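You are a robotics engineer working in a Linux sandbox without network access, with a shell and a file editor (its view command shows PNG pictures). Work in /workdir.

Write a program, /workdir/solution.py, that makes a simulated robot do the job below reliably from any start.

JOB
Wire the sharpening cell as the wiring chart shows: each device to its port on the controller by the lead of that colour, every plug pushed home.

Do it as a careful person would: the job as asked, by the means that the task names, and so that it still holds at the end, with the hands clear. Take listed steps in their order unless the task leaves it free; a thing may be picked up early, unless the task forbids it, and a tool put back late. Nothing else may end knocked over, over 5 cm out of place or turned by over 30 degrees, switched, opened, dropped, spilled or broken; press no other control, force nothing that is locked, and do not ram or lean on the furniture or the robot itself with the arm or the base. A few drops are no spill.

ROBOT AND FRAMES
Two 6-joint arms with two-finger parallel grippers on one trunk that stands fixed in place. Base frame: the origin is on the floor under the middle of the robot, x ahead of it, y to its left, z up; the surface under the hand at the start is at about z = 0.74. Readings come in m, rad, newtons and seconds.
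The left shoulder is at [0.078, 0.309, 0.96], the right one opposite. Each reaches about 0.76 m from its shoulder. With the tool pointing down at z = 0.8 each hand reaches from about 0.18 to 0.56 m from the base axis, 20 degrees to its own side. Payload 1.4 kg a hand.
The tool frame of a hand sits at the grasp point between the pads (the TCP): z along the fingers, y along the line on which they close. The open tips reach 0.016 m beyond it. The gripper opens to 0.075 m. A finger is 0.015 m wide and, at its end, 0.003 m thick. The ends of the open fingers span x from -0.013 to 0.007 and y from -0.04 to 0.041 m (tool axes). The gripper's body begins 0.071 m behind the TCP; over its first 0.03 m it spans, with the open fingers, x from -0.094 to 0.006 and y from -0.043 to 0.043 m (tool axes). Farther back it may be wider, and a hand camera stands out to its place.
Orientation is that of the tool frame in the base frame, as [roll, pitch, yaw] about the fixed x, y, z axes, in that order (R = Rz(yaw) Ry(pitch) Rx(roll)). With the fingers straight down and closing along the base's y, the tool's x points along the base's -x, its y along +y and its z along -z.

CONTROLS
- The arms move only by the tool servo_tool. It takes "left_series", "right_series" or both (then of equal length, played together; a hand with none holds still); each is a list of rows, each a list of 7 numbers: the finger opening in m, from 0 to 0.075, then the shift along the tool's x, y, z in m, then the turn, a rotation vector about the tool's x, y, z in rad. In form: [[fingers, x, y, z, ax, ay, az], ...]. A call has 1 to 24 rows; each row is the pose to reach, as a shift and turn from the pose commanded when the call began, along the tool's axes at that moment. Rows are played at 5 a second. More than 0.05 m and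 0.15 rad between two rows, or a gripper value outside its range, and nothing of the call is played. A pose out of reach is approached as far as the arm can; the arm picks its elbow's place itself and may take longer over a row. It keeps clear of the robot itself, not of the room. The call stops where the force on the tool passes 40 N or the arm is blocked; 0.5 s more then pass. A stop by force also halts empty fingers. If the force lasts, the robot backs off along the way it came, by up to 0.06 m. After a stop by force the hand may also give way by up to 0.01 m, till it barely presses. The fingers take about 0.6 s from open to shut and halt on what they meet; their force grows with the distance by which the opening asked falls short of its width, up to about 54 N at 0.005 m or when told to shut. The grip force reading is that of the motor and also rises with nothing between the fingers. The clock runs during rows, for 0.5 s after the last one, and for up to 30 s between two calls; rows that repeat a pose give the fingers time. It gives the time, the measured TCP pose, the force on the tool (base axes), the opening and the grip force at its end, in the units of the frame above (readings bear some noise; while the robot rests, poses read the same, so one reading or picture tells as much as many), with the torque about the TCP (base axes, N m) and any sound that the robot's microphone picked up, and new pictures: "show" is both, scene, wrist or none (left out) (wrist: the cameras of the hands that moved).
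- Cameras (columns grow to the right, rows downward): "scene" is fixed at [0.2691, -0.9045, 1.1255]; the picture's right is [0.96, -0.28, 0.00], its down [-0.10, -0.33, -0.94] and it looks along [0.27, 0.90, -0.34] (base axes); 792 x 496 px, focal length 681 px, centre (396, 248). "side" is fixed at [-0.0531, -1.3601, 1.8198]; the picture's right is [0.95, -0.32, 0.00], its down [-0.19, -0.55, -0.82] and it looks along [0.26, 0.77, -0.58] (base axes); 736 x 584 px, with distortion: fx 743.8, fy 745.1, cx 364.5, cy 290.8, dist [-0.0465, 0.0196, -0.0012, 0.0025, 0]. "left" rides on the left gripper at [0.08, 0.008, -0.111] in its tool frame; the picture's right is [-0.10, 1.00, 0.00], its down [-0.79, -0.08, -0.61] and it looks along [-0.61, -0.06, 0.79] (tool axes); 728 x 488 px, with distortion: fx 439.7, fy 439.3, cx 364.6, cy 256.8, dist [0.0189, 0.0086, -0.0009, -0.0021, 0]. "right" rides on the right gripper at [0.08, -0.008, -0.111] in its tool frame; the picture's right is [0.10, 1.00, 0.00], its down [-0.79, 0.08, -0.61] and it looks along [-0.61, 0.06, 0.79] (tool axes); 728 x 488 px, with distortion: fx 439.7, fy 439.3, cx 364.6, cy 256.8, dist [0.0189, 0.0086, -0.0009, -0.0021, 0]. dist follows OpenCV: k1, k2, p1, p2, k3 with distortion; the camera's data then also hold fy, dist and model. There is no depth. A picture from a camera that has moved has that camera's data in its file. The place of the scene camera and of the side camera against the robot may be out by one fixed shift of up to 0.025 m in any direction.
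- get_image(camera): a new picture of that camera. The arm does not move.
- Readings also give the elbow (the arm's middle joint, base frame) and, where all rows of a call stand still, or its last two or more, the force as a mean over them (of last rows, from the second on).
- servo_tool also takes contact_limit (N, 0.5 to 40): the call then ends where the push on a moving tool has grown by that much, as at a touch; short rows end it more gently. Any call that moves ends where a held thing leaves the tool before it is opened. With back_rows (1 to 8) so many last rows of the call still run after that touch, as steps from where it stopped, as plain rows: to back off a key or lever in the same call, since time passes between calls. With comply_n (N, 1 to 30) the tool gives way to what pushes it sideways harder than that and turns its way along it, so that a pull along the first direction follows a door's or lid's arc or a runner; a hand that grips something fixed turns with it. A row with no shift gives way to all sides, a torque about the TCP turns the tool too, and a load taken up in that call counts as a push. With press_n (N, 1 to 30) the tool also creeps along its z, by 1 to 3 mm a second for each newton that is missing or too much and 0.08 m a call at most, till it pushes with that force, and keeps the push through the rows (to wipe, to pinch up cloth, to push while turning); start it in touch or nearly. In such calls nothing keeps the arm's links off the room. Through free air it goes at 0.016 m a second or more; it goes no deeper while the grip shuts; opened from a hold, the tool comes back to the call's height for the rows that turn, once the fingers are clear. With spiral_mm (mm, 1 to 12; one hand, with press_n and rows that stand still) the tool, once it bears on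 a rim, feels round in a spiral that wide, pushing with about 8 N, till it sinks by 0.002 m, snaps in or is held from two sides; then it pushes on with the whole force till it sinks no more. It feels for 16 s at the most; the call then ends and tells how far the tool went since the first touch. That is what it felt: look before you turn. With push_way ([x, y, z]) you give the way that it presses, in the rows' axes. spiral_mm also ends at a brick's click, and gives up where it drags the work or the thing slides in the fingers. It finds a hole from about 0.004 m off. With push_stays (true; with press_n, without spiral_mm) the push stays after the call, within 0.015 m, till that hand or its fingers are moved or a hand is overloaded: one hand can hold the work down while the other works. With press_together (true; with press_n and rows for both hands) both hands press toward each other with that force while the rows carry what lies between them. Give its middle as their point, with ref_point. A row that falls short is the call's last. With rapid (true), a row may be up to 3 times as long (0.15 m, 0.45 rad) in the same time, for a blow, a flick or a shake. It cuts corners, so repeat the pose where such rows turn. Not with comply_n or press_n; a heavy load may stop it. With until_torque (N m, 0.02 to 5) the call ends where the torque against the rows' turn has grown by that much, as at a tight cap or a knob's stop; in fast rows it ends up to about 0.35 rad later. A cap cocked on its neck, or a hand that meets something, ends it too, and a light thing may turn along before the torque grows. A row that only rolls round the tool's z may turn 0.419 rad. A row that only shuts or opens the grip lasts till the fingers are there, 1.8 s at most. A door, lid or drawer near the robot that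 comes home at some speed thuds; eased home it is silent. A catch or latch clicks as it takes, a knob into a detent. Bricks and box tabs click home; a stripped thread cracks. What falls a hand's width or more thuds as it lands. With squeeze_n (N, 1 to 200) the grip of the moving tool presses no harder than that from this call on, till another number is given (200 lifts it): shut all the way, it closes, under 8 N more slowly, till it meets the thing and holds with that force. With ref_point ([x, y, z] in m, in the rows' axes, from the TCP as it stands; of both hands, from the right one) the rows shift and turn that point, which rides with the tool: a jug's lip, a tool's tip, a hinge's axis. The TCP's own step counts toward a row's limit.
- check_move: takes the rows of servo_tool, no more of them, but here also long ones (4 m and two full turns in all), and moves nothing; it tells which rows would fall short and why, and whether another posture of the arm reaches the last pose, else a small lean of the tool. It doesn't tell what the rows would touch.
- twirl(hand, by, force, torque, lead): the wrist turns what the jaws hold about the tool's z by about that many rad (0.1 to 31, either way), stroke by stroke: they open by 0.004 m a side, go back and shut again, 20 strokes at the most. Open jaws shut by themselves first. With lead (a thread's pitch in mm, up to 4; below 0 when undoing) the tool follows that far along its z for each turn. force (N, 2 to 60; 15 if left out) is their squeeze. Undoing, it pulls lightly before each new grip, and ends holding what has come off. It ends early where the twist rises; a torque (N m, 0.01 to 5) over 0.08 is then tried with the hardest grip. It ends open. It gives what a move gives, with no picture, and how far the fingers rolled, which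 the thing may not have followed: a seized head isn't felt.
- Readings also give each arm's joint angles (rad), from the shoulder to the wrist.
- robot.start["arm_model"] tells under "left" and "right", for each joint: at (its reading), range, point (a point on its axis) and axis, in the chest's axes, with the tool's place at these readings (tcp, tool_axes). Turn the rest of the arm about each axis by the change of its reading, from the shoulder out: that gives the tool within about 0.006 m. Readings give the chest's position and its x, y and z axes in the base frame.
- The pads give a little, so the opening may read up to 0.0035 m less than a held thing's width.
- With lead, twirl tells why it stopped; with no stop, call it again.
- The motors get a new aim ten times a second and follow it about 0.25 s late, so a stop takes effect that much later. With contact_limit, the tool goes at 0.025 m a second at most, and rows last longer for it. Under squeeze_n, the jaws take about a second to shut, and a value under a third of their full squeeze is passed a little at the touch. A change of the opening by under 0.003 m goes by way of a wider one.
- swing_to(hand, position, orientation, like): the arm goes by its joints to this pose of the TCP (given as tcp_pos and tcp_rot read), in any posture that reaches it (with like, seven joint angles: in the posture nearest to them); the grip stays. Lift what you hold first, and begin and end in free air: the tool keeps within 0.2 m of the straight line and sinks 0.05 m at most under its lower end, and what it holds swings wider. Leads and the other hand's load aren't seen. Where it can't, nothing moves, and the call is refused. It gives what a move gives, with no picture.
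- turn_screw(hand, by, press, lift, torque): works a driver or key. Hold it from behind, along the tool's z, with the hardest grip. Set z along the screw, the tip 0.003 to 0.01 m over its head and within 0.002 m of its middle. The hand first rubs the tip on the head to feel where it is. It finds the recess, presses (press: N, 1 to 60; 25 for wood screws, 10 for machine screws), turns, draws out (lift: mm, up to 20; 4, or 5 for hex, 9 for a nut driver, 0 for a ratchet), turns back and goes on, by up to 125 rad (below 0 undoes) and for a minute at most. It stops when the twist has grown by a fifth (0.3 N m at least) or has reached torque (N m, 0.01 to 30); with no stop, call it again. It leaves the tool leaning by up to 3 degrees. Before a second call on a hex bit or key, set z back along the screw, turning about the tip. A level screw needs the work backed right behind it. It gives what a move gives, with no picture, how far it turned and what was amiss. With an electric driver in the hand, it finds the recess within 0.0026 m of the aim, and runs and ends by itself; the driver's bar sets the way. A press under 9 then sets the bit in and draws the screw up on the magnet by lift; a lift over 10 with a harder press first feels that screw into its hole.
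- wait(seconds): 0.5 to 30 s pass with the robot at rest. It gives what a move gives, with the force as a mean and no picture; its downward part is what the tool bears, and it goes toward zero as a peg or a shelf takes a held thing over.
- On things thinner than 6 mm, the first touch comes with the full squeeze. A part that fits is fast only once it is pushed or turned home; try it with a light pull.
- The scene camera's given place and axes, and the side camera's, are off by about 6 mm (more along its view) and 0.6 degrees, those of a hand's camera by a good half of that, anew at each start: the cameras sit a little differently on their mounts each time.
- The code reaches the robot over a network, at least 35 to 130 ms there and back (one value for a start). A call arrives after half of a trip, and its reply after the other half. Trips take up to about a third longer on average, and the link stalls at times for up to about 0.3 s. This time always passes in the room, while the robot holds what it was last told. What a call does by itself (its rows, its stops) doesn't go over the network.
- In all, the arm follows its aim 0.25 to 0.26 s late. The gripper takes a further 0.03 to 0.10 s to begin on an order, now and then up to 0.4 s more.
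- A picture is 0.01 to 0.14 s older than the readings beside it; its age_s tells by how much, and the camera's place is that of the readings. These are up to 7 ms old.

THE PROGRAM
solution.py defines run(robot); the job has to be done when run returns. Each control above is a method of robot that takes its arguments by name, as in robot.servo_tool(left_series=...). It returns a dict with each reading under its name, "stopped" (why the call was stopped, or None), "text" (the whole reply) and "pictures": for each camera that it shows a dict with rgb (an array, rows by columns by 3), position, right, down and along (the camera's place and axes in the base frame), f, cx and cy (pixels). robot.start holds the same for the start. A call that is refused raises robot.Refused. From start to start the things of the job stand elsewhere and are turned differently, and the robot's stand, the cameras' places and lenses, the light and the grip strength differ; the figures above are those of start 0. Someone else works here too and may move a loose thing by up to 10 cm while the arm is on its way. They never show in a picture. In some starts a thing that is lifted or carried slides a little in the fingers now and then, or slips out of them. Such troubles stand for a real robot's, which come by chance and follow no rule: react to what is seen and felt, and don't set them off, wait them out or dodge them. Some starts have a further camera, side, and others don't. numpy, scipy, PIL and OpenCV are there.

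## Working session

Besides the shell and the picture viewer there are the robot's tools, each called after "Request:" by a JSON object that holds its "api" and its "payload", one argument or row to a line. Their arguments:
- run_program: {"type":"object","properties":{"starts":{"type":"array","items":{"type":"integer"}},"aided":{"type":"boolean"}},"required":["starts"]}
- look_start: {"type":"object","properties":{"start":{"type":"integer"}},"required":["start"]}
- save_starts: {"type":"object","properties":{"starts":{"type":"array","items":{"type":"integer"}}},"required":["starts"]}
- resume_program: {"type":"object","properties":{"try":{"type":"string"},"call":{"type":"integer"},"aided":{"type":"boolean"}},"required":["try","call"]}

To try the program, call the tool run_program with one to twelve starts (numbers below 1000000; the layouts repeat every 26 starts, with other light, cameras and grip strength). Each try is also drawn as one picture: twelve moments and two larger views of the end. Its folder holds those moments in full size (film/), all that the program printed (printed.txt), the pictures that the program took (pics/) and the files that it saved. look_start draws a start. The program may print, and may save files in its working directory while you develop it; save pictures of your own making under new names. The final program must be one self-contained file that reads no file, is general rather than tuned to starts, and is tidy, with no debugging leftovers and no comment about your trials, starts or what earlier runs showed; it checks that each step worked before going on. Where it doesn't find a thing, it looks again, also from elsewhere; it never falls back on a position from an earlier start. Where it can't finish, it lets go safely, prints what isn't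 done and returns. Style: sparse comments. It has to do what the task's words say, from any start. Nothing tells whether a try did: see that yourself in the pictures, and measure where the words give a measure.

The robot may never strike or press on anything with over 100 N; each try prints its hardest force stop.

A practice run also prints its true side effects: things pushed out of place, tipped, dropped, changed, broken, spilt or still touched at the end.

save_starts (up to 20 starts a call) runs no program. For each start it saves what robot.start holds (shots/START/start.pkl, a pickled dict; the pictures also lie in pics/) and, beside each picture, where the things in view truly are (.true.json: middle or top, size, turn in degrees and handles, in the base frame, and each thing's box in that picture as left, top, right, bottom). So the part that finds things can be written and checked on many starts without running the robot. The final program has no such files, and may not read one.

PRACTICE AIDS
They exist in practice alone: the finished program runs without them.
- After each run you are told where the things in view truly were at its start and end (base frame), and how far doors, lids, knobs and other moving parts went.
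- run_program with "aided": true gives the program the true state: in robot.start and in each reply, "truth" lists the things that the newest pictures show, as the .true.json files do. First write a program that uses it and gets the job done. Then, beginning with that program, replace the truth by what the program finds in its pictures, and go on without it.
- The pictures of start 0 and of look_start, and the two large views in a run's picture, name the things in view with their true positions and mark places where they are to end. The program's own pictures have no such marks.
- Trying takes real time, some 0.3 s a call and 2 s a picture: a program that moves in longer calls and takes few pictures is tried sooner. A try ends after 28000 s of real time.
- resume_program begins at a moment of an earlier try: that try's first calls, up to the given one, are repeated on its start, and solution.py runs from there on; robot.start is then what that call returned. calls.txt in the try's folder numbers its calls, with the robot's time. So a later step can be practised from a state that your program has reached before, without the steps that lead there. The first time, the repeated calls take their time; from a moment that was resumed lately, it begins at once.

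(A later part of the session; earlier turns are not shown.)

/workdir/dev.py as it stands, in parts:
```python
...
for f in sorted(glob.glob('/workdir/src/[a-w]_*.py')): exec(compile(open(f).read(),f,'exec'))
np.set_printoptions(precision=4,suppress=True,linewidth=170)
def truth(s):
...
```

```bash
cd /workdir && cat src/f_plan.py src/g_find.py
```

```text
FRONT, REAR = 0.002, 0.008
SPREAD, RELEASE = 0.012, 0.007


def grid(*axes):
    return [a.ravel() for a in np.meshgrid(*axes, indexing='ij')]


def short(value, want):
    return np.maximum(1 - value / want, 0) ** 2


def width_in(colour, H):
    return 2 * float(np.abs(H[1, :2]) @ PLUGS[colour][0][:2])


def pin_tip(colour):
    half, pin, _ = PLUGS[colour]
    return EZ * (half[2] + pin)


def strain(arm, T, opening):
    """How awkward it is for an arm to work at each pose, by its joints' limits and the things around."""
    q = arm.postures(T)
    margin = arm.chain.margin(q)
    cost = np.full(len(T), np.inf)
    ok = (margin > 0.04) & arm.admitted(np.nan_to_num(q))
    balls = hand_balls(arm.side, opening)
    want = np.clip(0.004 + 0.15 * (0.016 - balls[:, 2]), 0, 0.018)
    balls = placed(T[ok], balls)
    free = (np.minimum(arm.room.clearance(balls), balls[..., 2] - balls[..., 3] - TABLE) / want)[:, 12:].min(1)
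    cost[ok] = np.where(free > 0.2, 6 * short(free, 1) + 3 * short(margin[ok], 0.25), np.inf)
    return cost, q


def seated(arm, socket, colour, yaw):
    return frame(turns(EZ, yaw) @ DOWN, arm.cal.socket(socket) + [0, 0, PLUGS[colour][0][2]])


def insertion(arm, socket, colour, grips):
    """The best of some grips for putting a plug in a socket: its cost, the grip and the plug's pose when home."""
    k, yaw = grid(np.arange(len(grips)), np.array([-90, 90] if colour == 'blue' else range(0, 360, 10)) * DEG)
    P, H = seated(arm, socket, colour, yaw), grips[k]
    T = P @ inv(H)
    cost, q = strain(arm, T, 0.013 + RELEASE)
    cost += 3 * short(arm.chain.margin(arm.postures(shifted(T, 0.03 * EZ))), 0.1)
    ok = np.flatnonzero(np.isfinite(cost))
    for force, price in ((11, np.inf), (15, 4), (20, 1)) if len(ok) else ():
        aims = arm.bent(q[ok], apply(H[ok], pin_tip(colour)), force)
        cost[ok[~arm.admitted(aims) | (arm.chain.margin(aims) < 0.01)]] += price
    phi = np.arctan2(H[:, 0, 2], H[:, 2, 2])
    cost += ((phi - 28 * DEG) / 0.35) ** 2 + 0.5 * np.nan_to_num(q[:, 4] - np.pi / 2) ** 2 + 0.3 * (1 + T[:, 0, 0])
    best = cost.argmin()
    return cost[best], H[best], P[best]


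def rear_grips(colour, phis=range(10, 46, 5), psis=(0, 90), depths=(REAR,)):
    phi, psi, depth = grid(np.array(phis) * DEG, np.array(psis) * DEG, depths)
    return held(phi, psi, depth - PLUGS[colour][0][2])


def picking(arm, P, colour, front):
    """The best way for an arm to take a lying plug by its front or its rear: cost, tool pose and grip."""
    half = PLUGS[colour][0]
    phi, psi, tilt = grid(np.r_[-110:-35:5, 70:141:5] * DEG, np.arange(4) * np.pi / 2, np.arange(-2, 3) * 7 * DEG)
    s = half[2] - FRONT if front else 0.005 - half[2]
    T = P @ inv(held(phi, psi + tilt, s))
    keep = (T[:, 2, 2] < -0.55) & (np.abs(T[:, 2, 1]) < 0.4)
    T, phi, psi, tilt = T[keep], phi[keep], psi[keep], tilt[keep]
    tips = np.array([[x, y * (half[1] + 0.006), 0.016] for x in (-0.003, 0.006) for y in (-1, 1)])
    low = apply(T, tips)[..., 2].min(1) - arm.room.level(P[:3, 3])
    T = shifted(T, np.outer(np.maximum(-low, 0), EZ))
    cost, q = strain(arm, T, 2 * half[1] + 0.012)
    cost += 3 * short(arm.chain.margin(arm.postures(shifted(T, 0.03 * EZ))), 0.1)
    lean = np.where(phi > 0, phi - np.pi / 2, phi + np.pi / 2)
    cost += (tilt / 0.17) ** 2 + ((lean - 20 * DEG) / 0.6) ** 2
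    if front:
        cost += np.where(phi > 0, np.maximum(115 * DEG - phi, 0), np.maximum(phi + 75 * DEG, 0) * 2.5) ** 2 / 0.22 ** 2
    best = cost.argmin()
    return cost[best], T[best], held(phi[best], psi[best], s)


def crowding(giver, H, taker, grips, colour):
    """For each grip of the taker: how tight it is between the two hands while the plug changes hands."""
    cost = []
    for G in grips:
        worst = np.inf
        for open_giver, back_giver, open_taker, back_taker in ((0, 0, 0, 0), (0, 0, 0.5, 0), (0, 0, 1, 0), (0, 0, 1, 0.01),
                                                               (0, 0, 1, 0.025), (1, 0, 0, 0), (1, 0.012, 0, 0)):
            a = hand_balls(giver.side, width_in(colour, H) + open_giver * SPREAD, True)
            b = hand_balls(taker.side, width_in(colour, G) + open_taker * SPREAD, True)
            want = 0.004 + 0.07 * (0.032 - a[:, 2, None] - b[:, 2])
            worst = min(worst, (gaps(placed(backed(np.eye(4), back_giver), a),
                                     placed(backed(H @ inv(G), back_taker), b)) / want).min())
        cost.append(8 * short(worst, 1) if worst > 0.1 else np.inf)
    return np.array(cost)


def meeting(giver, taker, grips, costs, spot, anchor):
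    """Where two hands best meet to pass a plug: the cost, the plug's pose and the taker's grip.

    spot is where the plug had best be; anchor is a point that its cable passes, 0.3 m from the plug.
    """
    rng = np.random.default_rng(0)
    usable = np.flatnonzero(np.isfinite(costs))
    if not len(usable):
        return np.inf, None, None
    k = rng.choice(usable, 12000)
    P = frame(Rot.random(len(k), random_state=rng).as_matrix(),
              rng.uniform([0.33, -0.2, 0.89], [0.52, 0.2, 0.97], (len(k), 3)))
    for spread in (0.25, 0.12, 0.06, 0):
        poses = P @ inv(giver.plug), P @ inv(grips[k])
        margin = np.min([arm.chain.margin(arm.postures(backed(T, back)))
                         for arm, T in zip((giver, taker), poses) for back in (0, 0.05)], axis=0)
        ok = np.flatnonzero(margin > 0.06)[:1500]
        if not len(ok):
            return np.inf, None, None
        P, k, margin, poses = P[ok], k[ok], margin[ok], [T[ok] for T in poses]
        a, b = (arm.lumps(arm.postures(T))[1] for arm, T in zip((giver, taker), poses))
        both = np.concatenate([a, b], 1)
        d = gaps(a, b)
        free = np.minimum(giver.room.clearance(both).min(1), np.minimum(d[:, 6:].min((1, 2)), d[..., 6:].min((1, 2))))
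        tail = apply(P, [0, 0, -0.06])
        bend = (anchor - tail) / np.linalg.norm(anchor - tail, axis=1, keepdims=True)
        cost = (costs[k] + 4 * short(margin, 0.35) + 8 * short(free, 0.05) + np.where(free < 0.015, np.inf, 0)
                + 3 * short((both[..., 2] - both[..., 3]).min(1) - TOP, 0.13)
                + ((P[:, :3, 3] - spot) ** 2).sum(1) / 0.12 ** 2
                + np.maximum(np.linalg.norm(anchor - tail, axis=1) - 0.2, 0) ** 2 / 0.05 ** 2
                + 0.5 * (1 + (bend * P[:, :3, 2]).sum(1)) + 0.5 * (1 + ((bend - 0.5 * EZ) * poses[1][:, :3, 0]).sum(1)))
        best = np.argsort(cost)[:30]
        if spread:
            again = np.tile(best, 30)
            noise = rng.normal(size=(len(again), 6)) * spread * (np.arange(len(again)) >= len(best))[:, None]
            P = frame(Rot.from_rotvec(noise[:, :3]).as_matrix() @ P[again, :3, :3], P[again, :3, 3] + 0.1 * noise[:, 3:])
            k = k[again]
    return cost[best[0]], P[best[0]], grips[k[best[0]]]


def viewpoint(arm, target, distance, shun=()):
    """A pose from which the hand camera sees a place clear of the fingers, from another side than those in shun."""
    yaw, lean, side = grid(np.arange(-90, 91, 15) * DEG, np.arange(-15, 46, 7.5) * DEG, np.arange(-2, 3) * 12 * DEG)
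    mount, R = arm.cal.mount(arm.hand), attitude(yaw, lean, side)
    ray = R @ mount[:3, :3] @ unit([0, -0.27, 1])
    T = frame(R, target - distance * ray - R @ mount[:3, 3])
    T = shifted(T, -ray * (np.maximum(0.89 - T[:, 2, 3], 0) / np.maximum(-ray[:, 2], 0.3))[:, None])
    q = arm.postures(T)
    margin = arm.chain.margin(q)
    cost = np.where(margin > 0.05, 4 * (1 + ray[:, 2]) + short(margin, 0.25) + 0.3 * side ** 2 + 0.1 * yaw ** 2, np.inf)
    for other in shun:
        cost += 2 * short(np.linalg.norm(ray - other, axis=1), 0.6)
    ok = np.isfinite(cost)
    if ok.any():
        sight = target - np.linspace(0.025, 0.2, 8)[:, None] * ray[ok, None]
        cost[ok] += np.where(arm.clearance(q[ok]) > 0.02, 0, np.inf)
        cost[ok] += 2 * short(np.maximum(arm.room.clearance(np.insert(sight, 3, 0, axis=2)).min(1), 0), 0.02)
    best = cost.argmin()
    return cost[best], T[best], ray[best]
LAMP = np.array([[0.058 + 0.023 * np.cos(a), -0.2 + 0.023 * np.sin(a), z]
                 for a in np.arange(12) * np.pi / 6 for z in (0.785, 0.872)])


def lead_mask(view, colour, room, sockets=()):
    """The pixels of a lead's colour, without the lamp and the plugs in some sockets."""
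    mask = (view.tint(colour) > 0.5).astype(np.uint8)
    plugs = [CORNERS * [0.011, 0.011, 0.019] + [0, SOCKETS[name], TOP + 0.019] for name in sockets]
    for body in [LAMP] * (colour != 'blue') + plugs:
        points = apply(inv(view.T) @ room.cal.row, body)
        if points[:, 2].min() > 0.02:
            cv2.fillConvexPoly(mask, cv2.convexHull(np.round(view.pixels(points)).astype(np.int32)), 0)
    return mask


def blobs(view, colour, room):
    """The pixels at which something of a lead's colour is as thick as a plug's body."""
    mask = lead_mask(view, colour, room, room.plugged & set(WIRING[colour]))
    depth = cv2.distanceTransform(mask, cv2.DIST_L2, 5)
    v, u = np.nonzero(mask)
    places = view.on_level(np.c_[u, v], TABLE + 0.006)
    near = (places[:, 0] < room.cal.place[0] + 0.42) & (np.abs(places[:, 1]) < 0.7) & (places[:, 0] > 0.1)
    thick = np.zeros(mask.shape, np.float32)
    thick[v, u] = (depth[v, u] - 0.5) * apply(inv(view.T), places)[:, 2] / view.f[0] * near
    count, labels = cv2.connectedComponents((thick > 0.0036).astype(np.uint8))
    found = []
    for i in range(1, count):
        v, u = np.nonzero(labels == i)
        weight = thick[v, u] - 0.0035
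        if len(u) >= 8 and 0.0044 < thick[v, u].max() < 0.016:
            found.append((weight.sum() / view.scale(view.on_level([u[0], v[0]], TABLE)) ** 2,
                          np.average(np.c_[u, v], axis=0, weights=weight)))
    return [uv for _, uv in sorted(found, key=lambda blob: -blob[0])[:4]]


def crossing_point(a, uv_a, b, uv_b):
    """Where the rays through two pixels of two pictures come closest, by how much they miss, and their angle."""
    ray_a, ray_b = unit(a.rays(uv_a)), unit(b.rays(uv_b))
    normal = np.cross(ray_a, ray_b)
    depth, _, miss = np.linalg.lstsq(np.c_[ray_a, -ray_b, unit(normal)], b.T[:3, 3] - a.T[:3, 3], rcond=None)[0]
    return a.T[:3, 3] + depth * ray_a, abs(miss), norm(normal)


def cable_at_rear(view, colour, C):
    """How much more of the colour continues behind a plug's body than ahead of it, from -1 to 1."""
    half = PLUGS[colour][0]
    tint = cv2.dilate(view.tint(colour), disc(3))
    outline = cv2.convexHull(view.pixels(apply(C, CORNERS * half)).astype(np.float32))
    seen = []
    for way in (-1, 1):
        uv = view.pixels(apply(C, np.outer(way * (half[2] + np.arange(0.002, 0.02, 0.0015)), EZ)))
        uv = uv[[cv2.pointPolygonTest(outline, (float(u), float(v)), True) < -2 for u, v in uv]][:6]
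        seen.append(sample(tint, uv).mean() if len(uv) else 0.0)
    return float(seen[0] - seen[1])


def pointing(yaw, dip, roll=0.0):
    return turns(EZ, yaw) @ turns(EY, np.pi / 2 + dip) @ turns(EZ, roll)


def fit_loose(views, pixels, colour, centre):
    """The pose of a plug that two pictures show at these pixels, and how well it fits."""
    half = PLUGS[colour][0]
    yaw, dip = grid(np.arange(24) * 15 * DEG, np.array([-50, -25, 0, 20, 40, 60, 80]) * DEG)
    along = np.r_[-half[2] - np.array([0.011, 0.007, 0.003]), np.linspace(-1, 1, 4) * (half[2] - 0.004)]
    inset = np.r_[0.001, 0.0015, 0.002, [0.004] * 4]
    spines = centre + along[:, None] * pointing(yaw, dip)[:, None, :, 2]
    misfit = 0.002 * np.abs(dip)
    for view, uv in zip(views, pixels):
        scale = view.scale(centre)
        field = outline_field(view, colour, uv, 0.04 * scale)
        outside = field(view.project(spines.reshape(-1, 3)) + uv - view.project(centre)).reshape(len(yaw), -1) / scale
        misfit += np.clip(outside + inset, 0, 0.005).sum(1)
    starts = []
    for k in np.argsort(misfit)[:25]:
        R = pointing(yaw[k], dip[k])
        if len(starts) < 3 and all(R[:, 2] @ other[:, 2] < 0.8 for other in starts):
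            starts.append(R)
    shifts = [view.rays(uv) - view.rays(view.project(centre)) for view, uv in zip(views, pixels)]
    cameras = [shifted(view.T, -shift * view.f[0] / view.scale(centre)) for view, shift in zip(views, shifts)]

    def fit(P):
        P, agree, disagree = fit_plug(views, colour, P, [0.006] * 3 + [0.3] * 3, cameras, 0.003)
        rear = max(cable_at_rear(view, colour, view.fitted) for view in views)
        flat = np.exp(-(P[2, 2] ** 2 + min(P[2, 1] ** 2, P[2, 0] ** 2 + (colour == 'blue'))) / 0.15 ** 2)
        return agree - 0.6 * disagree + 0.5 * (min(rear, 0.6) - 0.6) + 0.03 * flat, P

    score, P = max((fit(frame(R, centre)) for R in starts), key=lambda option: option[0])
    rolls = np.array([45, 90, 135] if colour == 'blue' else [30, 60]) * DEG
    rolled = [fit(P @ frame(turns(EZ, roll), np.zeros(3))) for roll in rolls if score < 0.95]
    return max([(score, P)] + rolled, key=lambda option: option[0])


def lowest(colour, P):
    half, pin, pin_half = PLUGS[colour]
    body = apply(P, CORNERS * (np.array(half) - BEVEL))[:, 2].min() - BEVEL
    return min(body, apply(P, EZ * (half[2] + pin))[2] - min(pin_half, 0.002))


def resting(view, colour, P, room):
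    """Lays a plug's pose flat if it nearly is, and on what is under it if it nearly touches that."""
    axis = P[:3, 2]
    yaw, dip = np.arctan2(axis[1], axis[0]), -np.arcsin(axis[2])
    R = pointing(yaw, dip).T @ P[:3, :3]
    roll = np.arctan2(R[1, 0], R[0, 0])
    square = np.round(roll / (np.pi / 2)) * np.pi / 2
    P = frame(pointing(yaw, dip * (abs(dip) > 4 * DEG), roll if abs(roll - square) > 10 * DEG else square), P[:3, 3])
    above = lowest(colour, P) - room.level(P[:3, 3])
    ray = P[:3, 3] - view.T[:3, 3]
    return shifted(P, -above * ray / ray[2]) if -0.015 < above < 0.008 else P


def find_plugs(views, colour, room, known):
    """Adds to the known plugs those that the last picture and an earlier one both show.

    Returns the places of what looks like a plug but is not yet known.
    """
    def open_blobs(view):
        return [uv for uv in view.blobs
                if all(norm(uv - view.project(P[:3, 3])) > 0.016 * view.scale(P[:3, 3]) for P in known)]

    last = views[-1]
    last.blobs = blobs(last, colour, room)
    found = []
    for uv in open_blobs(last):
        pairs = [(*crossing_point(last, uv, view, other), view, other) for view in views[:-1] for other in open_blobs(view)]
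        pairs = [pair for pair in pairs if pair[1] < 0.009 and pair[2] > 0.25 and TABLE - 0.02 < pair[0][2] < 0.88]
        for centre, _, _, view, other in sorted(pairs, key=lambda pair: pair[1] - 0.01 * pair[2])[:2]:
            found.append(fit_loose([last, view], [uv, other], colour, centre))
            if found[-1][0] > 0.8:
                break
    for score, P in sorted(found, key=lambda option: -option[0]):
        say('  fit', score, P[:3, 3], P[:3, 2], P[2, :2])  #D
        if score > 0.4 and all(norm(last.project(P[:3, 3]) - last.project(Q[:3, 3])) > 0.012 * last.scale(P[:3, 3])
                               for Q in known):
            known.append(resting(last, colour, P, room))
    return [view.on_level(uv, TABLE + 0.01) for view in views[::-1] for uv in open_blobs(view)]


def follow_plug(view, colour, P, reach):
    """Fits a plug anew that should be at P, give or take reach; returns its pose and how well it fits."""
    P, agree, disagree = fit_plug([view], colour, P, [reach, reach, 0.0008, 0.04, 0.04, 0.15])
    return P, agree - 0.6 * disagree
```

```bash
cd /workdir && cat src/h_job.py src/x_dev.py; cat tmp/v5.py tmp/off.py
```

```text
WIRING = {'blue': ('CAM', 'camera'), 'yellow': ('3', 'sensor'), 'green': ('2', 'lamp'), 'red': ('MOTOR', 'relay')}
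SQUEEZE = 200
ORDER = -1


def between_pads(H):
    """The pose that a plug takes when the pads shut on it."""
    phi, _ = grip_of(H)
    R = turns(-EY, phi) @ H[:3, :3]
    psi = np.round(np.arctan2(R[1, 0], R[0, 0]) / (np.pi / 2)) * np.pi / 2
    return frame(held(phi, psi, 0.0)[:3, :3], H[:3, 3] * [1, 0, 1])


def pin_at(arm, colour, R, place):
    """The tool's pose that puts the held plug's tip at a place, with the plug turned as R."""
    return frame(R, place - R @ pin_tip(colour)) @ inv(arm.plug)


class Job:
    def __init__(self, robot):
        self.robot, start = robot, robot.start
        chains = {hand: Chain(start['arm_model'][hand], np.round(start['chest position'], 3)) for hand in ('left', 'right')}
        mounts = {hand: inv(chain.fk(chain.q0)) @ View(start['pictures'][hand]).T for hand, chain in chains.items()}
        self.cal = Calibration(chains, mounts)
        self.room = Room(self.cal)
        self.arms = [Arm(robot, hand, chain, self.room) for hand, chain in chains.items()]
        self.arms[0].other, self.arms[1].other = self.arms[::-1]
        self.loose = {colour: [] for colour in WIRING}

    def park(self, arm):
        T = frame(attitude(0, 25 * DEG), [0.3, 0.36 * arm.side, 1.04])
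        if apart(arm.T, T)[0] > 0.03:
            arm.travel(T)

    def survey(self):
        """Finds the row of boxes and calibrates both arms on it."""
        for arm in self.arms:
            self.park(arm)
        for arm in self.arms[::-1]:
            for x, y in ((0.33, 0.05), (0.38, 0.0), (0.29, 0.0), (0.36, 0.14), (0.42, 0.08), (0.33, -0.08)):
                arm.travel(frame(attitude(-20 * DEG * arm.side, 10 * DEG), [x, y * arm.side, 0.97]))
                view = arm.look()
                self.cal.learn_tips(view)
                if self.cal.learn(view):
                    break
            else:
                raise Setback('the controller was not found')
            for x, y, z, yaw, lean, side in ((0.02, 0.0, 0.9, -25, 25, 0), (-0.03, -0.04, 0.93, -30, 10, -20),
                                             (0.0, 0.05, 0.88, 10, 15, 15), (0.0, 0.14, 0.95, -60, 0, 0),
                                             (0.0, 0.28, 0.95, 0, 10, 0)):
                T = frame(attitude(arm.side * yaw * DEG, lean * DEG, arm.side * side * DEG),
                          [*(self.cal.place + [x, y * arm.side]), z])
                q = arm.joints(T)
                if q is not None and arm.clearance(q[None])[0] > 0.015:
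                    arm.travel(T)
                    view = arm.look()
                    self.cal.learn_tips(view)
                    self.cal.learn(view)
            self.park(arm)
        say('survey', self.cal.place, [len(t) for t in self.cal.tips.values()], len(self.cal.sights))  #D

    def look_at(self, place, shun):
        """Looks at a place with the hand that sees it best, and notes the loose plugs in the picture."""
        target = np.r_[place, TABLE]
        (cost, T, ray), arm = min(((viewpoint(arm, target, 0.3, shun), arm) for arm in self.arms), key=lambda o: o[0][0])
        if not np.isfinite(cost):
            return None
        shun.append(ray)
        self.park(arm.other)
        arm.opening = 0.0
        arm.travel(T)
        return arm.look()

    def find(self, colour):
        """The poses of a lead's loose plugs."""
        port, device = WIRING[colour]
        count = 2 - len(self.room.plugged & {port, device})
        row_x, y = self.cal.place[0], self.cal.place[1] + (SOCKETS[port] + SOCKETS[device]) / 2
        first = np.mean([P[:2, 3] for P in self.loose[colour]], axis=0) if self.loose[colour] else [row_x + 0.17, y]
        places = [first, first] + [[row_x + dx, y + dy] for dx, dy in ((0.17, 0.14), (0.17, -0.14), (0.0, 0.0), (0.17, 0.0))]
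        found, shun = [], []
        for k, place in enumerate(places):
            view = self.look_at(place, shun)
            if view is None:
                continue
            for score, P in find_plugs(view, colour, self.room):
                if score > 0.6 and all(norm(P[:3, 3] - Q[:3, 3]) > 0.025 for Q in found):
                    found.append(P)
            dump('find', view, colour, [inv(view.T) @ P for P in found])  #D
            say('find', colour, k, [fmt(P[:3, 3]) for P in found], truths(colour))  #D
            if len(found) >= count or found and k >= 2:
                break
        if not found:
            raise Setback('no loose %s plug is in sight' % colour)
        self.loose[colour] = found
        return found

    def in_hand(self, arm, colour, depth=0.0006, tipping=0.005):
        """Looks how the plug sits in the fingers; depth and tipping tell how little is known of that."""
        if arm.gap < 0.005:
            raise Setback('the %s plug slipped out of the fingers' % colour)
        view = arm.look()
        ray = arm.plug[:3, 3] - view.mount[:3, 3]
        B = frame(turns(EY, np.arctan2(ray[0], ray[2])), np.zeros(3))

        def fit(slid, depth, tipping):
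            H, agree, disagree = fit_plug([view], colour, inv(B) @ arm.plug @ frame(np.eye(3), slid * EZ),
                                          [0.004, 0.0006, depth, 0.008, tipping, 0.008], [inv(B) @ view.mount])
            return agree - disagree, B @ H

        score, H = fit(0, depth, tipping)
        if score < 0.3 or apart(H, arm.plug)[0] > 0.001 + 1.5 * depth:
            say('in hand: slid?', score, gripinfo(H))  #D
            score, H = max((fit(slid, 0.003, max(tipping, 0.08)) for slid in (0, -0.005, 0.005)), key=lambda o: o[0])
        say('in hand', arm.hand, gripinfo(arm.plug), '->', gripinfo(H), score, arm.gap)  #D
        view.fitted = inv(view.mount) @ H  #D
        dump('hand', [view], colour)  #D
        if score < 0.1:
            raise Setback('the %s plug is not seen in the fingers' % colour)
        arm.plug = H
        return view

    def shut(self, arm, colour, H):
        arm.grip(0.0, 4, squeeze_n=SQUEEZE)
        H = between_pads(H)
        say('shut', arm.hand, gripinfo(H), arm.gap, arm.reply['stopped'])  #D
        if abs(arm.gap + 0.0012 - width_in(colour, H)) > 0.002:
            raise Setback('the %s plug was not gripped' % colour)
        arm.plug = H

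    def pick(self, arm, colour, P, front):
        self.park(arm.other)
        arm.opening = 2 * PLUGS[colour][0][1] + SPREAD
        arm.travel(picking(arm, P, colour, front)[1], short_by=0.055 * EZ)
        view = arm.look()
        near = [Q for _, Q in find_plugs(view, colour, self.room) if norm(Q[:3, 3] - P[:3, 3]) < 0.025]
        dump('hover', view, colour, [inv(view.T) @ Q for Q in near])  #D
        if not near:
            raise Setback('the %s plug is no longer where it was' % colour)
        say('hover', (near[0] - P)[:3, 3] * 1e3)  #D
        P = near[0]
        cost, T, _ = picking(arm, P, colour, front)
        if not np.isfinite(cost):
            raise Setback('the %s plug is out of reach' % colour)
        hold = inv(P) @ T
        arm.move(shifted(T, 0.018 * EZ), 0.015, 0.002)
        view = arm.look()
        Q, score = fit_lying(view, colour, P)
        dump('low', view, colour)  #D
        say('low', (Q - P)[:3, 3] * 1e3, score, truthof(view, Q, colour))  #D
        if score < 0.4:
            raise Setback('the %s plug is no longer where it was' % colour)
        P, T = Q, Q @ hold
        arm.move(shifted(T, 0.002 * EZ), 0.006, 0.001)
        arm.move(shifted(T, -0.003 * EZ), 0.003)
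        say('touch', (arm.T - T)[:3, 3] * 1e3)  #D
        self.shut(arm, colour, inv(arm.T) @ P)
        arm.withdraw(0, 0.04, 0.015)
        self.in_hand(arm, colour, 0.002, 0.06)

    def hand_over(self, giver, colour, grips, costs, spot, anchor):
        taker = giver.other
        costs = (costs + crowding(giver, giver.plug, taker, grips, colour)
                 + 1.5 * np.abs(grips[:, 1, :3] @ giver.plug[1, :3]))
        cost, P, G = meeting(giver, taker, grips, costs, spot, anchor)
        if not np.isfinite(cost):
            raise Setback('the hands cannot meet to pass the %s plug' % colour)
        say('meet', giver.hand, cost, P[:3, 3], P[:3, 2], gripinfo(G))  #D
        giver.travel(P @ inv(giver.plug), 0.025)
        self.in_hand(giver, colour)
        P = giver.T @ giver.plug
        taker.opening = width_in(colour, G) + SPREAD + 0.012
        taker.travel(backed(P @ inv(G), 0.05))
        for back in (0.03, 0.012):
            taker.move(backed(P @ inv(G), back), 0.012, 0.002)
            views = [taker.look(), giver.look()]
            Q, agree, disagree = fit_plug(views, colour, P, [0.003] * 3 + [0.05] * 3)
            say('take', (inv(taker.T) @ Q - inv(taker.T) @ P)[:3, 3] * 1e3, np.degrees(apart(P, Q)[1]), agree, disagree)  #D
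            dump('take', views, colour)  #D
            P = Q
            taker.opening = width_in(colour, G) + SPREAD
        taker.move(P @ inv(G), 0.005, 0.0008)
        if apart(taker.T @ G, P)[0] > 0.003:
            raise Setback('the hands did not meet to pass the %s plug' % colour)
        self.shut(taker, colour, inv(taker.T) @ P)
        giver.grip(width_in(colour, giver.plug) + SPREAD, 3)
        giver.plug = None
        giver.withdraw(0.03, pace=0.01)
        giver.withdraw(0.035, pace=0.02)
        self.park(giver)
        self.in_hand(taker, colour, 0.0025, 0.02)

    def bring(self, colour, socket):
        """Gets a loose plug of the lead into a hand, gripped so that it can go into the socket."""
        plugs = self.find(colour)
        fits = {arm: insertion(arm, socket, colour, rear_grips(colour))[0] for arm in self.arms}
        options = [(picking(arm, P, colour, front)[0] + (fits[arm.other] if front else fits[arm] + 3), k, arm, front)
                   for k, P in enumerate(plugs) for arm in self.arms for front in (True, False)]
        cost, k, arm, front = min(options, key=lambda option: option[0])
        say('plan', colour, socket, cost, plugs[k][:3, 3], plugs[k][:3, 2], arm.hand, front)  #D
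        if not np.isfinite(cost):
            raise Setback('the %s plug is out of reach' % colour)
        P = plugs.pop(k)
        ends = [self.cal.socket(name) + 0.07 * EZ for name in WIRING[colour] if name in self.room.plugged]
        anchor = (ends + [apply(Q, [0, 0, -0.06]) for Q in plugs + [P]])[0]
        spot = np.r_[(P[:2, 3] + self.cal.socket(socket)[:2]) / 2, 0.91]
        self.pick(arm, colour, P, front)
        if not front:
            phi, psi = grid(np.array([120, 135, 150, 165, -135, -120, -105]) * DEG, np.arange(4) * np.pi / 2)
            keep = np.abs(np.sin(psi)) < 0.5 if colour == 'blue' else slice(None)
            grips = held(phi[keep], psi[keep], PLUGS[colour][0][2] - FRONT)
            self.hand_over(arm, colour, grips, np.zeros(len(grips)), spot, anchor)
            arm = arm.other
        grips = rear_grips(colour, range(10, 41, 5), (0, 90, 180, 270), (REAR, REAR - 0.002))
        costs = np.array([insertion(arm.other, socket, colour, G[None])[0] for G in grips]) + np.resize([0, 1], len(grips))
        self.hand_over(arm, colour, grips, costs, spot, anchor)
        return arm.other

    def hole(self, view, socket):
        """The pixel of a socket's opening, by the marks around it if it is hidden."""
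        places = apply(self.cal.row, MARKS)
        marks = view.marks()
        pairs = match_marks(marks, places, 0.005)
        own = places[list(SOCKETS).index(socket)]
        if not len(pairs):
            say('hole not seen')  #D
            return view.project(own)
        weight = 1 / (np.linalg.norm(places[pairs[:, 0]] - own, axis=1) + 0.015) ** 2
        return view.project(own) + np.average(marks[pairs[:, 1], :2] - view.project(places[pairs[:, 0]]), 0, weight)

    def sight(self, arm, colour, socket):
        """Looks at the held plug and its socket; returns the picture, the opening's pixel and whether the pin seems in."""
        view = self.in_hand(arm, colour)
        uv = self.hole(view, socket)
        P, ray = view.tool @ arm.plug, unit(view.rays(uv))
        sunk, _, beside = np.linalg.solve(np.c_[-P[:3, 2], ray, unit(np.cross(ray, P[:3, 2]))],
                                          view.T[:3, 3] - apply(P, pin_tip(colour)))
        dump('socket', view, colour, marks=[view.on_level(uv, TOP)])  #D
        say('sight', (apply(P, pin_tip(colour)) - view.on_level(uv, TOP)) * 1e3, 'sunk', sunk * 1e3, beside * 1e3, truthof(view, P, colour))  #D
        return view, uv, sunk > 0.0015 and abs(beside) < 0.0015

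    def lower(self, arm, colour, R, place):
        """Lets the pin down on a place until it is stopped or well below it; returns the height of its tip."""
        tip, stalls = apply(arm.plug, pin_tip(colour)), 0
        T = pin_at(arm, colour, R, place + 0.005 * EZ)
        arm.move(T, 0.004)
        arm.settle(T, 0.0007, tip, 4)
        height = apply(arm.T, tip)[2]
        say('over', (apply(arm.T, tip) - place) * 1e3)  #D
        for _ in range(12):
            arm.settle(pin_at(arm, colour, R, np.r_[place[:2], height - 0.0022]), 0, tip, 1)
            before, height = height, apply(arm.T, tip)[2]
            stalls = stalls + 1 if before - height < 0.0006 else 0
            say('  down', (apply(arm.T, tip) - place) * 1e3, arm.force)  #D
            if stalls == 3 or height < place[2] - 0.005:
                break
        return height

    def push(self, arm, colour, forces):
        """Presses the held plug down, harder step by step; returns whether it snapped home."""
        for force in forces:
            if not arm.snapped:
                arm.press(force, apply(arm.plug, pin_tip(colour)))
                say('press', force, (apply(arm.T @ arm.plug, pin_tip(colour))[2] - TOP) * 1e3, arm.force)  #D
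        return arm.snapped

    def insert(self, arm, colour, socket):
        cost, _, P = insertion(arm, socket, colour, arm.plug[None])
        say('insert', colour, socket, arm.hand, cost)  #D
        if not np.isfinite(cost):
            raise Setback('the %s plug is held badly for its socket' % colour)
        R, hole = P[:3, :3], self.cal.socket(socket)
        arm.travel(pin_at(arm, colour, R, hole + 0.022 * EZ), 0.025)
        self.cal.learn(self.in_hand(arm, colour))
        hole = self.cal.socket(socket)
        for nudge in (0, None, 0, -0.0018, 0.0018, None, 0, -0.0035, 0.0035):
            arm.move(pin_at(arm, colour, R, hole + 0.009 * EZ), 0.006)
            view, uv, _ = self.sight(arm, colour, socket)
            hole = view.on_level(uv, hole[2])
            away = unit(view.rays(uv) * [1, 1, 0])
            if nudge is None:
                hole[2] = np.clip(self.lower(arm, colour, R, hole + 0.012 * away), TOP - 0.008, TOP + 0.008)
                say('level', (hole[2] - TOP) * 1e3)  #D
                arm.withdraw(0, 0.008)
                continue
            arm.snapped = False
            sunk = hole[2] - self.lower(arm, colour, R, hole + nudge * away)
            self.push(arm, colour, (4,))  #D
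            self.sight(arm, colour, socket)  #D
            if self.push(arm, colour, (4, 8, 11, 14) + ((17, 20, 24) if sunk > 0.0015 else ())):
                break
            arm.play(arm.steps(arm.aim_q, arm.q, 0.01))
            arm.withdraw(0, 0.025)
        else:
            raise Setback('the %s plug did not go into %s' % (colour, socket))
        arm.press(10, apply(arm.plug, pin_tip(colour)))
        self.room.plugged.add(socket)
        self.let_go(arm, colour)

    def let_go(self, arm, colour):
        arm.play(arm.steps(arm.aim_q, (arm.q + arm.aim_q) / 2, 0.01))
        arm.play(arm.steps(arm.aim_q, arm.q, 0.01))
        arm.grip(width_in(colour, arm.plug) + RELEASE, 3)
        arm.plug = None
        arm.withdraw(0.02, 0.015, 0.01)
        arm.follow(arm.column(arm.q, 0.95), 0.02)

    def lay_down(self, arm, colour):
        port, device = (self.cal.socket(name) for name in WIRING[colour])
        yaw, lean, dx, dy = grid(np.arange(-60, 61, 20) * DEG, np.arange(-15, 46, 15) * DEG, (0.12, 0.15, 0.18),
                                 (-0.08, -0.04, 0, 0.04, 0.08))
        T = frame(attitude(yaw, lean), (port + device) / 2 + np.c_[dx, dy, 0 * dx])
        P = T @ arm.plug
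        low = np.minimum(apply(P, np.outer([-0.02, 0.02], EZ))[..., 2].min(1) - 0.006, T[:, 2, 3] - 0.016)
        T = shifted(T, np.outer(TABLE + 0.002 - low, EZ))
        T = T[(strain(arm, T, 0.03)[0] + 5 * np.abs(dy) + P[:, 2, 2] ** 2).argmin()]
        arm.travel(T, 0.02, 0.02 * EZ)
        arm.move(T, 0.006)
        self.let_go(arm, colour)

    def recover(self, colour):
        """Lays down what a hand still holds and clears the table."""
        holder = next((arm for arm in self.arms if arm.plug is not None and arm.gap > 0.005), None)
        for arm in sorted(self.arms, key=lambda arm: arm is holder):
            for _ in range(3):
                try:
                    if arm is holder and arm.plug is not None and arm.gap > 0.005:
                        self.lay_down(arm, colour)
                    elif arm.T[2, 3] < 1.0:
                        arm.plug = None
                        arm.grip(max(arm.gap + RELEASE, 0.024), 3)
                        arm.withdraw(0.04)
                    self.park(arm)
                    break
                except Setback as setback:
                    say('in recover:', setback)  #D
                    arm.withdraw(0.015, 0.025)
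            arm.plug = None

    def connect(self, colour, socket):
        try:
            job_save(self, colour=colour, socket=socket)  #D
            arm = self.bring(colour, socket)
            job_save(self, colour=colour, socket=socket, hand=arm.hand)  #D
            self.insert(arm, colour, socket)
            say('DONE', colour, socket)  #D
        except Setback as setback:
            say('SETBACK', colour, socket, setback)  #D
            self.recover(colour)

    def wire(self):
        for colour in ('green', 'yellow', 'blue', 'red'):
            for socket in WIRING[colour][::ORDER]:
                for _ in range(2):
                    if socket not in self.room.plugged:
                        self.connect(colour, socket)


def run(robot):
    robot = Spy(robot)  #D
    job = Job(robot)
    job.survey()
    job.wire()
    for arm in job.arms:
        job.park(arm)
    print('plugged:', sorted(job.room.plugged))
import pickle, time
np.set_printoptions(precision=3,suppress=True,linewidth=200)
NUM=[0]; LOG=[]
def show(v): return (255*np.clip(v.rgb*.75,0,1)**.8).astype(np.uint8)
def fmt(a):
    if isinstance(a,(float,np.floating)): return '%.4g'%a if abs(a)<.1 else '%.2f'%a
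    if isinstance(a,np.ndarray) and a.dtype.kind=='f': return '('+' '.join(('%.3f' if np.abs(a).max()<1.001 else '%.1f')%x for x in a.ravel())+')'
    return str(a)
def say(*a):
    t=CALLS[0] if 'CALLS' in globals() else 0
    with open('log.txt','a') as f: f.write('%4d '%t+' '.join(fmt(x) for x in a)+'\n')
def gripinfo(H):
    phi,s=grip_of(H); R=turns(-EY,phi)@H[:3,:3]; off=(PAD-H[:3,3])@np.cross(EY,H[:3,2])
    return '[phi %.1f psi %.0f s %.1f off %.1f y %.1f]'%(phi/DEG,np.arctan2(R[1,0],R[0,0])/DEG,s*1e3,off*1e3,H[1,3]*1e3)
def draw_plug(im,v,colour,C,col=(255,0,255)):
    half,pin,_=PLUGS[colour]
    p,n=plug_outline(v,colour,C); P=apply(C,p); uv=v.pixels(P)+n*(BEVEL*v.f[0]/P[:,2])[:,None]
    for u in np.vstack([uv,v.pixels(apply(C,[[0,0,half[2]+pin]]))]):
        if v.inside(u,1): im[int(round(u[1])),int(round(u[0]))]=col
    return im
def crop(im,u,r=90,k=2):
    return cv2.resize(cv2.getRectSubPix(im,(2*r,2*r),(float(round(u[0]))+.5,float(round(u[1]))+.5)),None,fx=k,fy=k,interpolation=cv2.INTER_NEAREST)
def put(n,im): cv2.imwrite(n+'.jpg',im[...,::-1],[1,93])
def dump(tag,views,colour,Cs=None,marks=()):
    n='d%04d_%s'%(CALLS[0],tag)
    with open('views.pkl','ab') as f: pickle.dump((tag,colour,Cs,[{k:getattr(v,k,None) for k in ('call','hand','T','tool','mount','fitted','q','way','hands')} for v in (views if isinstance(views,list) else [views])]),f)
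    if Cs is not None:
        im=show(views)
        for C in Cs:
            try: draw_plug(im,views,colour,C)
            except Exception: pass
        return put(n,im)
    o=[]
    for v in views if isinstance(views,list) else [views]:
        im=show(v)
        try:
            draw_plug(im,v,colour,v.fitted)
            for m in marks:
                u=np.round(v.project(m)).astype(int)
                if v.inside(u,1): im[u[1],u[0]]=(0,255,255)
            o.append(crop(im,np.clip(v.pixels(v.fitted[:3,3]),90,v.size-90)))
        except Exception: o.append(cv2.resize(im,(360,360)))
    put(n,np.hstack(o))
VERBOSE=[0]; TRUTH=[None]; CALLS=[0]
def truthof(view,P,colour):
    T=TRUTH[0]
    if not T: return ''
    T=[t for t in (T['things'] if isinstance(T,dict) else T) if t['name']==colour+' plug']
    if not T: return ''
    half,pin,_=PLUGS[colour]; c=apply(P,[0,0,pin/2-.005])
    t=min(T,key=lambda t:norm(t['centre']-c))
    return 'TRUE %s tilt %s yaw %s'%(fmt((c-t['centre'])*1e3),t.get('tilt'),t.get('yaw'))
def truths(colour):
    T=TRUTH[0]
    if not T: return ''
    return 'TRUE '+' '.join('%s t%s y%s z%s'%(t['centre'],t.get('tilt'),t.get('yaw'),t.get('foot_top_z')) for t in (T['things'] if isinstance(T,dict) else T) if t['name']==colour+' plug')
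class Spy:
    def __init__(s,robot): s.r=robot; s.start=robot.start; s.Refused=robot.Refused
    def __getattr__(s,n):
        def f(**k):
            r=getattr(s.r,n)(**k); CALLS[0]+=1
            if r.get('truth'): TRUTH[0]=r['truth']
            ex={a[:22]:str(b)[:110] for a,b in r.items() if 'out of reach' in a or 'sound' in a or 'heard' in a or 'micro' in a}
            if ex or r.get('stopped'): say('   !',n,r.get('stopped'),ex)
            return r
        return f
def job_save(job,name=None,**kw):
    rs=[a.robot for a in job.arms]
    for a in job.arms: a.robot=None; a.reply={k:v for k,v in a.reply.items() if k!='pictures'}
    d=lambda o:{k:v for k,v in o.__dict__.items()}
    S=dict(cal={k:v for k,v in d(job.cal).items() if k!='chains'},chains={h:d(c) for h,c in job.cal.chains.items()},room={k:v for k,v in d(job.room).items() if k!='cal'},
        arms=[{k:v for k,v in d(a).items() if k not in('chain','cal','room','other')} for a in job.arms],job={k:v for k,v in d(job).items() if k not in('cal','room','arms','robot')},calls=CALLS[0],kw=kw)
    pickle.dump(S,open(name or 's%04d.pkl'%CALLS[0],'wb'))
    for a,r in zip(job.arms,rs): a.robot=r
def job_load(robot,name):
    S=pickle.load(open(name,'rb'))
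    def mk(C,d): o=C.__new__(C); o.__dict__.update(d); return o
    job=mk(Job,S['job']); job.robot=robot; job.cal=mk(Calibration,S['cal']); job.cal.chains={h:mk(Chain,c) for h,c in S['chains'].items()}
    job.room=mk(Room,S['room']); job.room.cal=job.cal; job.arms=[mk(Arm,a) for a in S['arms']]
    for a,b in zip(job.arms,job.arms[::-1]): a.robot,a.chain,a.cal,a.room,a.other=robot,job.cal.chains[a.hand],job.cal,job.room,b
    CALLS[0]=S['calls']; return job,S['kw']
import sys,re; sys.path.insert(0,'/workdir')
from dev import *
exec(open('/workdir/src/x_dev.py').read())
say=lambda *a:print('   ',*[fmt(x) for x in a]) if len(sys.argv)>2 else None
ims=[]
for s in map(int,sys.argv[1]):
    run='021_start%d'%s; states=sorted(glob.glob('/workdir/runs/%s/s0*.pkl'%run)); L=open('/workdir/runs/%s/log.txt'%run).read().split('\n')
    D=dumps(run,['find','hover']); groups=[]; fresh=True
    for d in D:
        st=[f for f in states if int(f[-8:-4])<=d[3][0]['call']][-1]
        if not groups or groups[-1][0]!=st: groups.append((st,[]))
        groups[-1][1].append(d)
    for st,ds in groups:
        job,kw=job_load(None,st); colour=kw['colour']; views=[]; known=[]; t0=time.process_time()
        c=ds[0][3][0]['call']; line=[l for l in L if l.startswith('%4d find'%c)][0]
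        T=[(np.array(eval(a)),float(t),float(y),eval(z)) for a,t,y,z in re.findall(r'(\[[^\]\'\[]*\]) t(\S+) y(\S+) z(\[[^\]]*\])',line)]
        for d in ds:
            views.append(view_of(run,d[3][0])); hints=find_plugs(views,colour,job.room,known)
        half,pin,_=PLUGS[colour]; o=[]
        for P in known:
            cc=apply(P,[0,0,pin/2-.005]); t=min(T,key=lambda t:norm(t[0]-cc))
            o.append('[d %s tilt %.0f/%.0f yaw %.0f roll %.0f top %.3f]'%(fmt((cc-t[0])*1e3),90+np.arcsin(P[2,2])/DEG,t[1],wrap(np.arctan2(P[1,2],P[0,2])-(t[2]-90)*DEG)/DEG,np.arctan2(P[2,1],-P[2,0])/DEG,t[3][1]))
            if abs(t[1]-90)>2 or t[3][1]>.755:
                for v in [v for v in views if v.inside(v.project(P[:3,3]),10)][-2:]: ims.append(crop(draw_plug(show(v),v,colour,inv(v.T)@P),v.project(P[:3,3]),45,2))
        print(s,c,colour,len(views),'n',len(known),'/',sum(t[1]>30 for t in T),'hints',len(hints),*o,'%.1fs'%(time.process_time()-t0))
save('/workdir/tmp/a.png',mont(ims,8))
import sys; sys.path.insert(0,'/workdir')
from dev import *
class Fake:
    def __init__(s,st): s.start=st
def world(s,place=None):
    st=load(s); ch={h:Chain(st['arm_model'][h],np.array([0,0,.96])) for h in ('left','right')}
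    cal=Calibration(ch,{h:inv(ch[h].fk(ch[h].q0))@View(st['pictures'][h]).T for h in ch}); room=Room(cal)
    arms={h:Arm(Fake(st),h,ch[h],room) for h in ch}; arms['left'].other=arms['right']; arms['right'].other=arms['left']
    cal.place=place
    return cal,room,arms
LAY=pickle.load(open('/workdir/tmp/layouts.pkl','rb'))
```

View /workdir/start0/pics/000_scene.png

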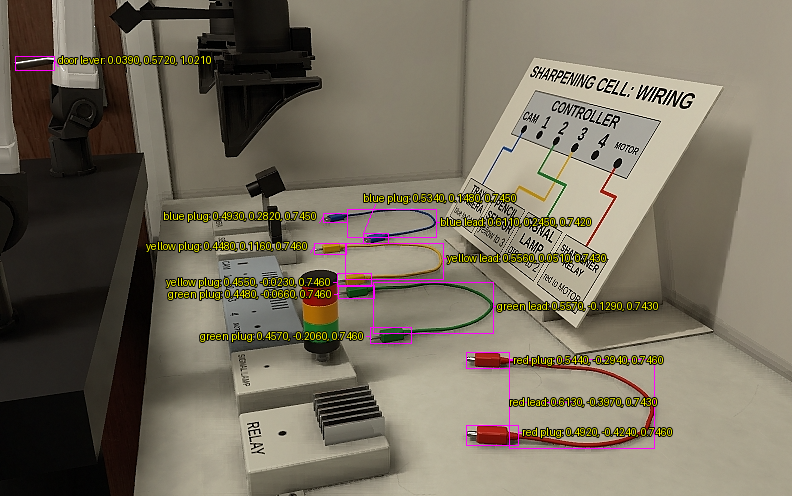

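```bash
cd /workdir && sed -i 's/^np.set_printoptions(precision=4/say=lambda *a:None\nnp.set_printoptions(precision=4/' dev.py && sed -i 's/^say=lambda \*a:print.*/import dev; say=dev.say=lambda *a:print("   ",*[fmt(x) for x in a]) if len(sys.argv)>2 else None/' tmp/v5.py && time python3 tmp/v5.py 0123
```

```text
0 34 green 3 n 2 / 2 hints 0 [d (-10.8 -0.1 0.5) tilt 90/90 yaw -0 roll 0 top 0.753] [d (-11.5 -3.5 0.5) tilt 90/90 yaw -2 roll 0 top 0.753] 1.0s
0 103 green 3 n 1 / 1 hints 1 [d (-11.1 2.9 2.6) tilt 99/90 yaw -12 roll 0 top 0.753] 0.6s
0 183 yellow 2 n 2 / 2 hints 0 [d (-9.8 -2.4 0.5) tilt 90/90 yaw -1 roll 0 top 0.753] [d (-10.0 -0.0 0.5) tilt 90/90 yaw 1 roll 0 top 0.753] 0.8s
0 252 yellow 2 n 1 / 1 hints 0 [d (-7.5 2.6 3.1) tilt 101/90 yaw 11 roll 0 top 0.753] 0.4s
0 315 blue 3 n 2 / 2 hints 1 [d (-9.4 -2.0 0.0) tilt 90/90 yaw 0 roll 0 top 0.750] [d (-8.9 -4.4 0.0) tilt 90/90 yaw 0 roll 0 top 0.750] 1.3s
0 426 blue 2 n 1 / 1 hints 0 [d (-9.2 -2.3 1.6) tilt 98/90 yaw -180 roll 0 top 0.750] 0.4s
0 629 blue 2 n 1 / 1 hints 1 [d (-9.1 -1.1 -0.0) tilt 64/61 yaw 179 roll 0 top 0.768] 0.4s
0 637 red 4 n 1 / 2 hints 5 [d (-9.6 -0.6 0.5) tilt 90/90 yaw 1 roll 0 top 0.753] 0.6s
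0 728 red 5 n 1 / 1 hints 0 [d (-10.9 -1.7 0.5) tilt 90/90 yaw 175 roll 0 top 0.753] 0.6s
0 781 red 2 n 1 / 1 hints 0 [d (-10.1 -1.5 -0.5) tilt 90/90 yaw -180 roll 0 top 0.754] 0.4s
1 30 green 3 n 2 / 2 hints 0 [d (-2.3 -1.9 2.1) tilt 90/90 yaw 1 roll 25 top 0.753] [d (-0.433 0.984 0.500) tilt 90/90 yaw 1 roll 0 top 0.753] 0.7s
1 130 green 3 n 0 / 1 hints 3 0.2s
1 144 green 2 n 1 / 1 hints 0 [d (5.1 4.3 -0.6) tilt 90/90 yaw 1 roll 40 top 0.758] 0.6s
1 167 yellow 4 n 1 / 2 hints 1 [d (-0.9 2.0 1.3) tilt 90/90 yaw -0 roll 11 top 0.753] 0.5s
1 275 yellow 3 n 1 / 1 hints 1 [d (-1.5 -11.3 -1.5) tilt 90/84 yaw -90 roll 0 top 0.757] 0.5s
1 294 yellow 3 n 1 / 1 hints 1 [d (2.0 1.4 -0.5) tilt 90/85 yaw -90 roll 0 top 0.756] 0.4s
1 410 blue 2 n 2 / 2 hints 0 [d (3.3 -0.7 -0.7) tilt 71/68 yaw 2 roll 0 top 0.764] [d (0.3 -3.3 2.2) tilt 90/90 yaw 1 roll 21 top 0.750] 0.9s
1 439 blue 2 n 2 / 2 hints 0 [d (0.7 -1.5 -0.6) tilt 71/69 yaw 2 roll 0 top 0.764] [d (-2.5 -3.0 1.4) tilt 90/90 yaw 2 roll 12 top 0.750] 1.1s
1 468 blue 3 n 1 / 2 hints 4 [d (6.8 0.8 0.6) tilt 90/90 yaw 1 roll 15 top 0.752] 1.4s
1 487 blue 1 n 0 / 2 hints 3 0.1s
1 495 red 4 n 1 / 2 hints 1 [d (-0.4 3.1 0.5) tilt 90/90 yaw 0 roll 0 top 0.753] 0.7s
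1 563 red 4 n 2 / 2 hints 0 [d (0.5 2.5 -0.5) tilt 90/88 yaw 1 roll 0 top 0.754] [d (-0.8 2.3 0.5) tilt 90/90 yaw -1 roll 0 top 0.753] 0.8s
1 674 red 2 n 1 / 1 hints 3 [d (0.4 2.8 -0.5) tilt 90/90 yaw 1 roll 0 top 0.754] 0.4s
1 736 red 2 n 1 / 1 hints 0 [d (-0.3 3.4 -1.0) tilt 90/90 yaw 0 roll 24 top 0.758] 0.4s
2 31 green 2 n 2 / 2 hints 0 [d (-13.6 5.0 0.5) tilt 90/90 yaw 2 roll 0 top 0.753] [d (-11.4 -1.4 0.5) tilt 90/90 yaw -0 roll 0 top 0.753] 0.8s
2 111 green 2 n 1 / 1 hints 0 [d (-8.4 -1.7 0.5) tilt 90/90 yaw 0 roll 0 top 0.753] 0.4s
2 243 yellow 4 n 1 / 2 hints 0 [d (-8.6 1.8 1.2) tilt 86/90 yaw -1 roll 0 top 0.753] 0.5s
2 323 yellow 4 n 1 / 2 hints 1 [d (-7.2 0.4 0.5) tilt 90/90 yaw -20 roll 0 top 0.753] 0.5s
2 383 yellow 3 n 2 / 2 hints 0 [d (-7.1 -0.2 -2.4) tilt 95/86 yaw -0 roll 0 top 0.761] [d (-4.4 0.5 -0.5) tilt 90/91 yaw 1 roll 0 top 0.784] 0.6s
2 395 yellow 3 n 2 / 2 hints 0 [d (-6.8 -1.1 -3.5) tilt 90/86 yaw -0 roll 0 top 0.761] [d (-4.6 -0.2 -0.5) tilt 90/91 yaw 1 roll 0 top 0.784] 0.9s
2 407 blue 3 n 2 / 2 hints 0 [d (-6.1 0.7 0.0) tilt 90/90 yaw 0 roll 0 top 0.750] [d (-9.4 -10.9 4.2) tilt 90/90 yaw 1 roll 58 top 0.750] 1.0s
2 457 blue 2 n 2 / 2 hints 0 [d (-5.6 -2.0 0.0) tilt 90/90 yaw -1 roll 0 top 0.750] [d (-8.1 -3.9 0.0) tilt 90/90 yaw -1 roll 0 top 0.750] 0.6s
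2 510 blue 2 n 1 / 2 hints 1 [d (-6.2 0.3 1.4) tilt 97/90 yaw -1 roll 0 top 0.750] 0.4s
2 574 red 4 n 1 / 2 hints 2 [d (-6.9 -1.0 0.5) tilt 90/90 yaw -0 roll 0 top 0.753] 0.5s
2 672 red 2 n 1 / 1 hints 0 [d (-8.1 -1.2 -0.7) tilt 86/90 yaw 178 roll 0 top 0.756] 0.4s
3 30 green 3 n 2 / 2 hints 0 [d (-13.0 -0.9 0.5) tilt 90/90 yaw -0 roll 0 top 0.753] [d (-11.5 4.4 0.5) tilt 90/90 yaw 1 roll 0 top 0.753] 0.9s
3 109 green 2 n 0 / 1 hints 2 0.2s
3 179 yellow 4 n 1 / 2 hints 1 [d (-16.0 1.6 0.5) tilt 90/90 yaw -1 roll 0 top 0.753] 0.6s
3 241 yellow 4 n 1 / 2 hints 1 [d (-15.6 1.3 0.5) tilt 90/90 yaw -0 roll 0 top 0.753] 0.6s
3 296 yellow 4 n 1 / 2 hints 1 [d (-13.4 0.7 0.5) tilt 90/90 yaw -0 roll 0 top 0.753] 0.5s
3 392 blue 2 n 2 / 2 hints 0 [d (-14.5 -2.2 0.0) tilt 90/90 yaw -0 roll 0 top 0.750] [d (-3.3 -1.8 -13.8) tilt 97/90 yaw 5 roll 0 top 0.750] 0.8s
3 484 blue 2 n 1 / 1 hints 0 [d (-12.2 -2.3 0.0) tilt 90/90 yaw -1 roll 0 top 0.751] 0.4s
3 556 red 2 n 2 / 2 hints 0 [d (-14.2 -0.9 0.5) tilt 90/90 yaw 1 roll 0 top 0.753] [d (-13.9 -4.0 0.5) tilt 90/90 yaw -0 roll 0 top 0.753] 0.6s
3 652 red 2 n 1 / 1 hints 3 [d (-12.4 -0.6 -0.5) tilt 90/90 yaw 1 roll 0 top 0.753] 0.3s
real	0m26.469s
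user	0m27.096s
sys	0m0.838s
```

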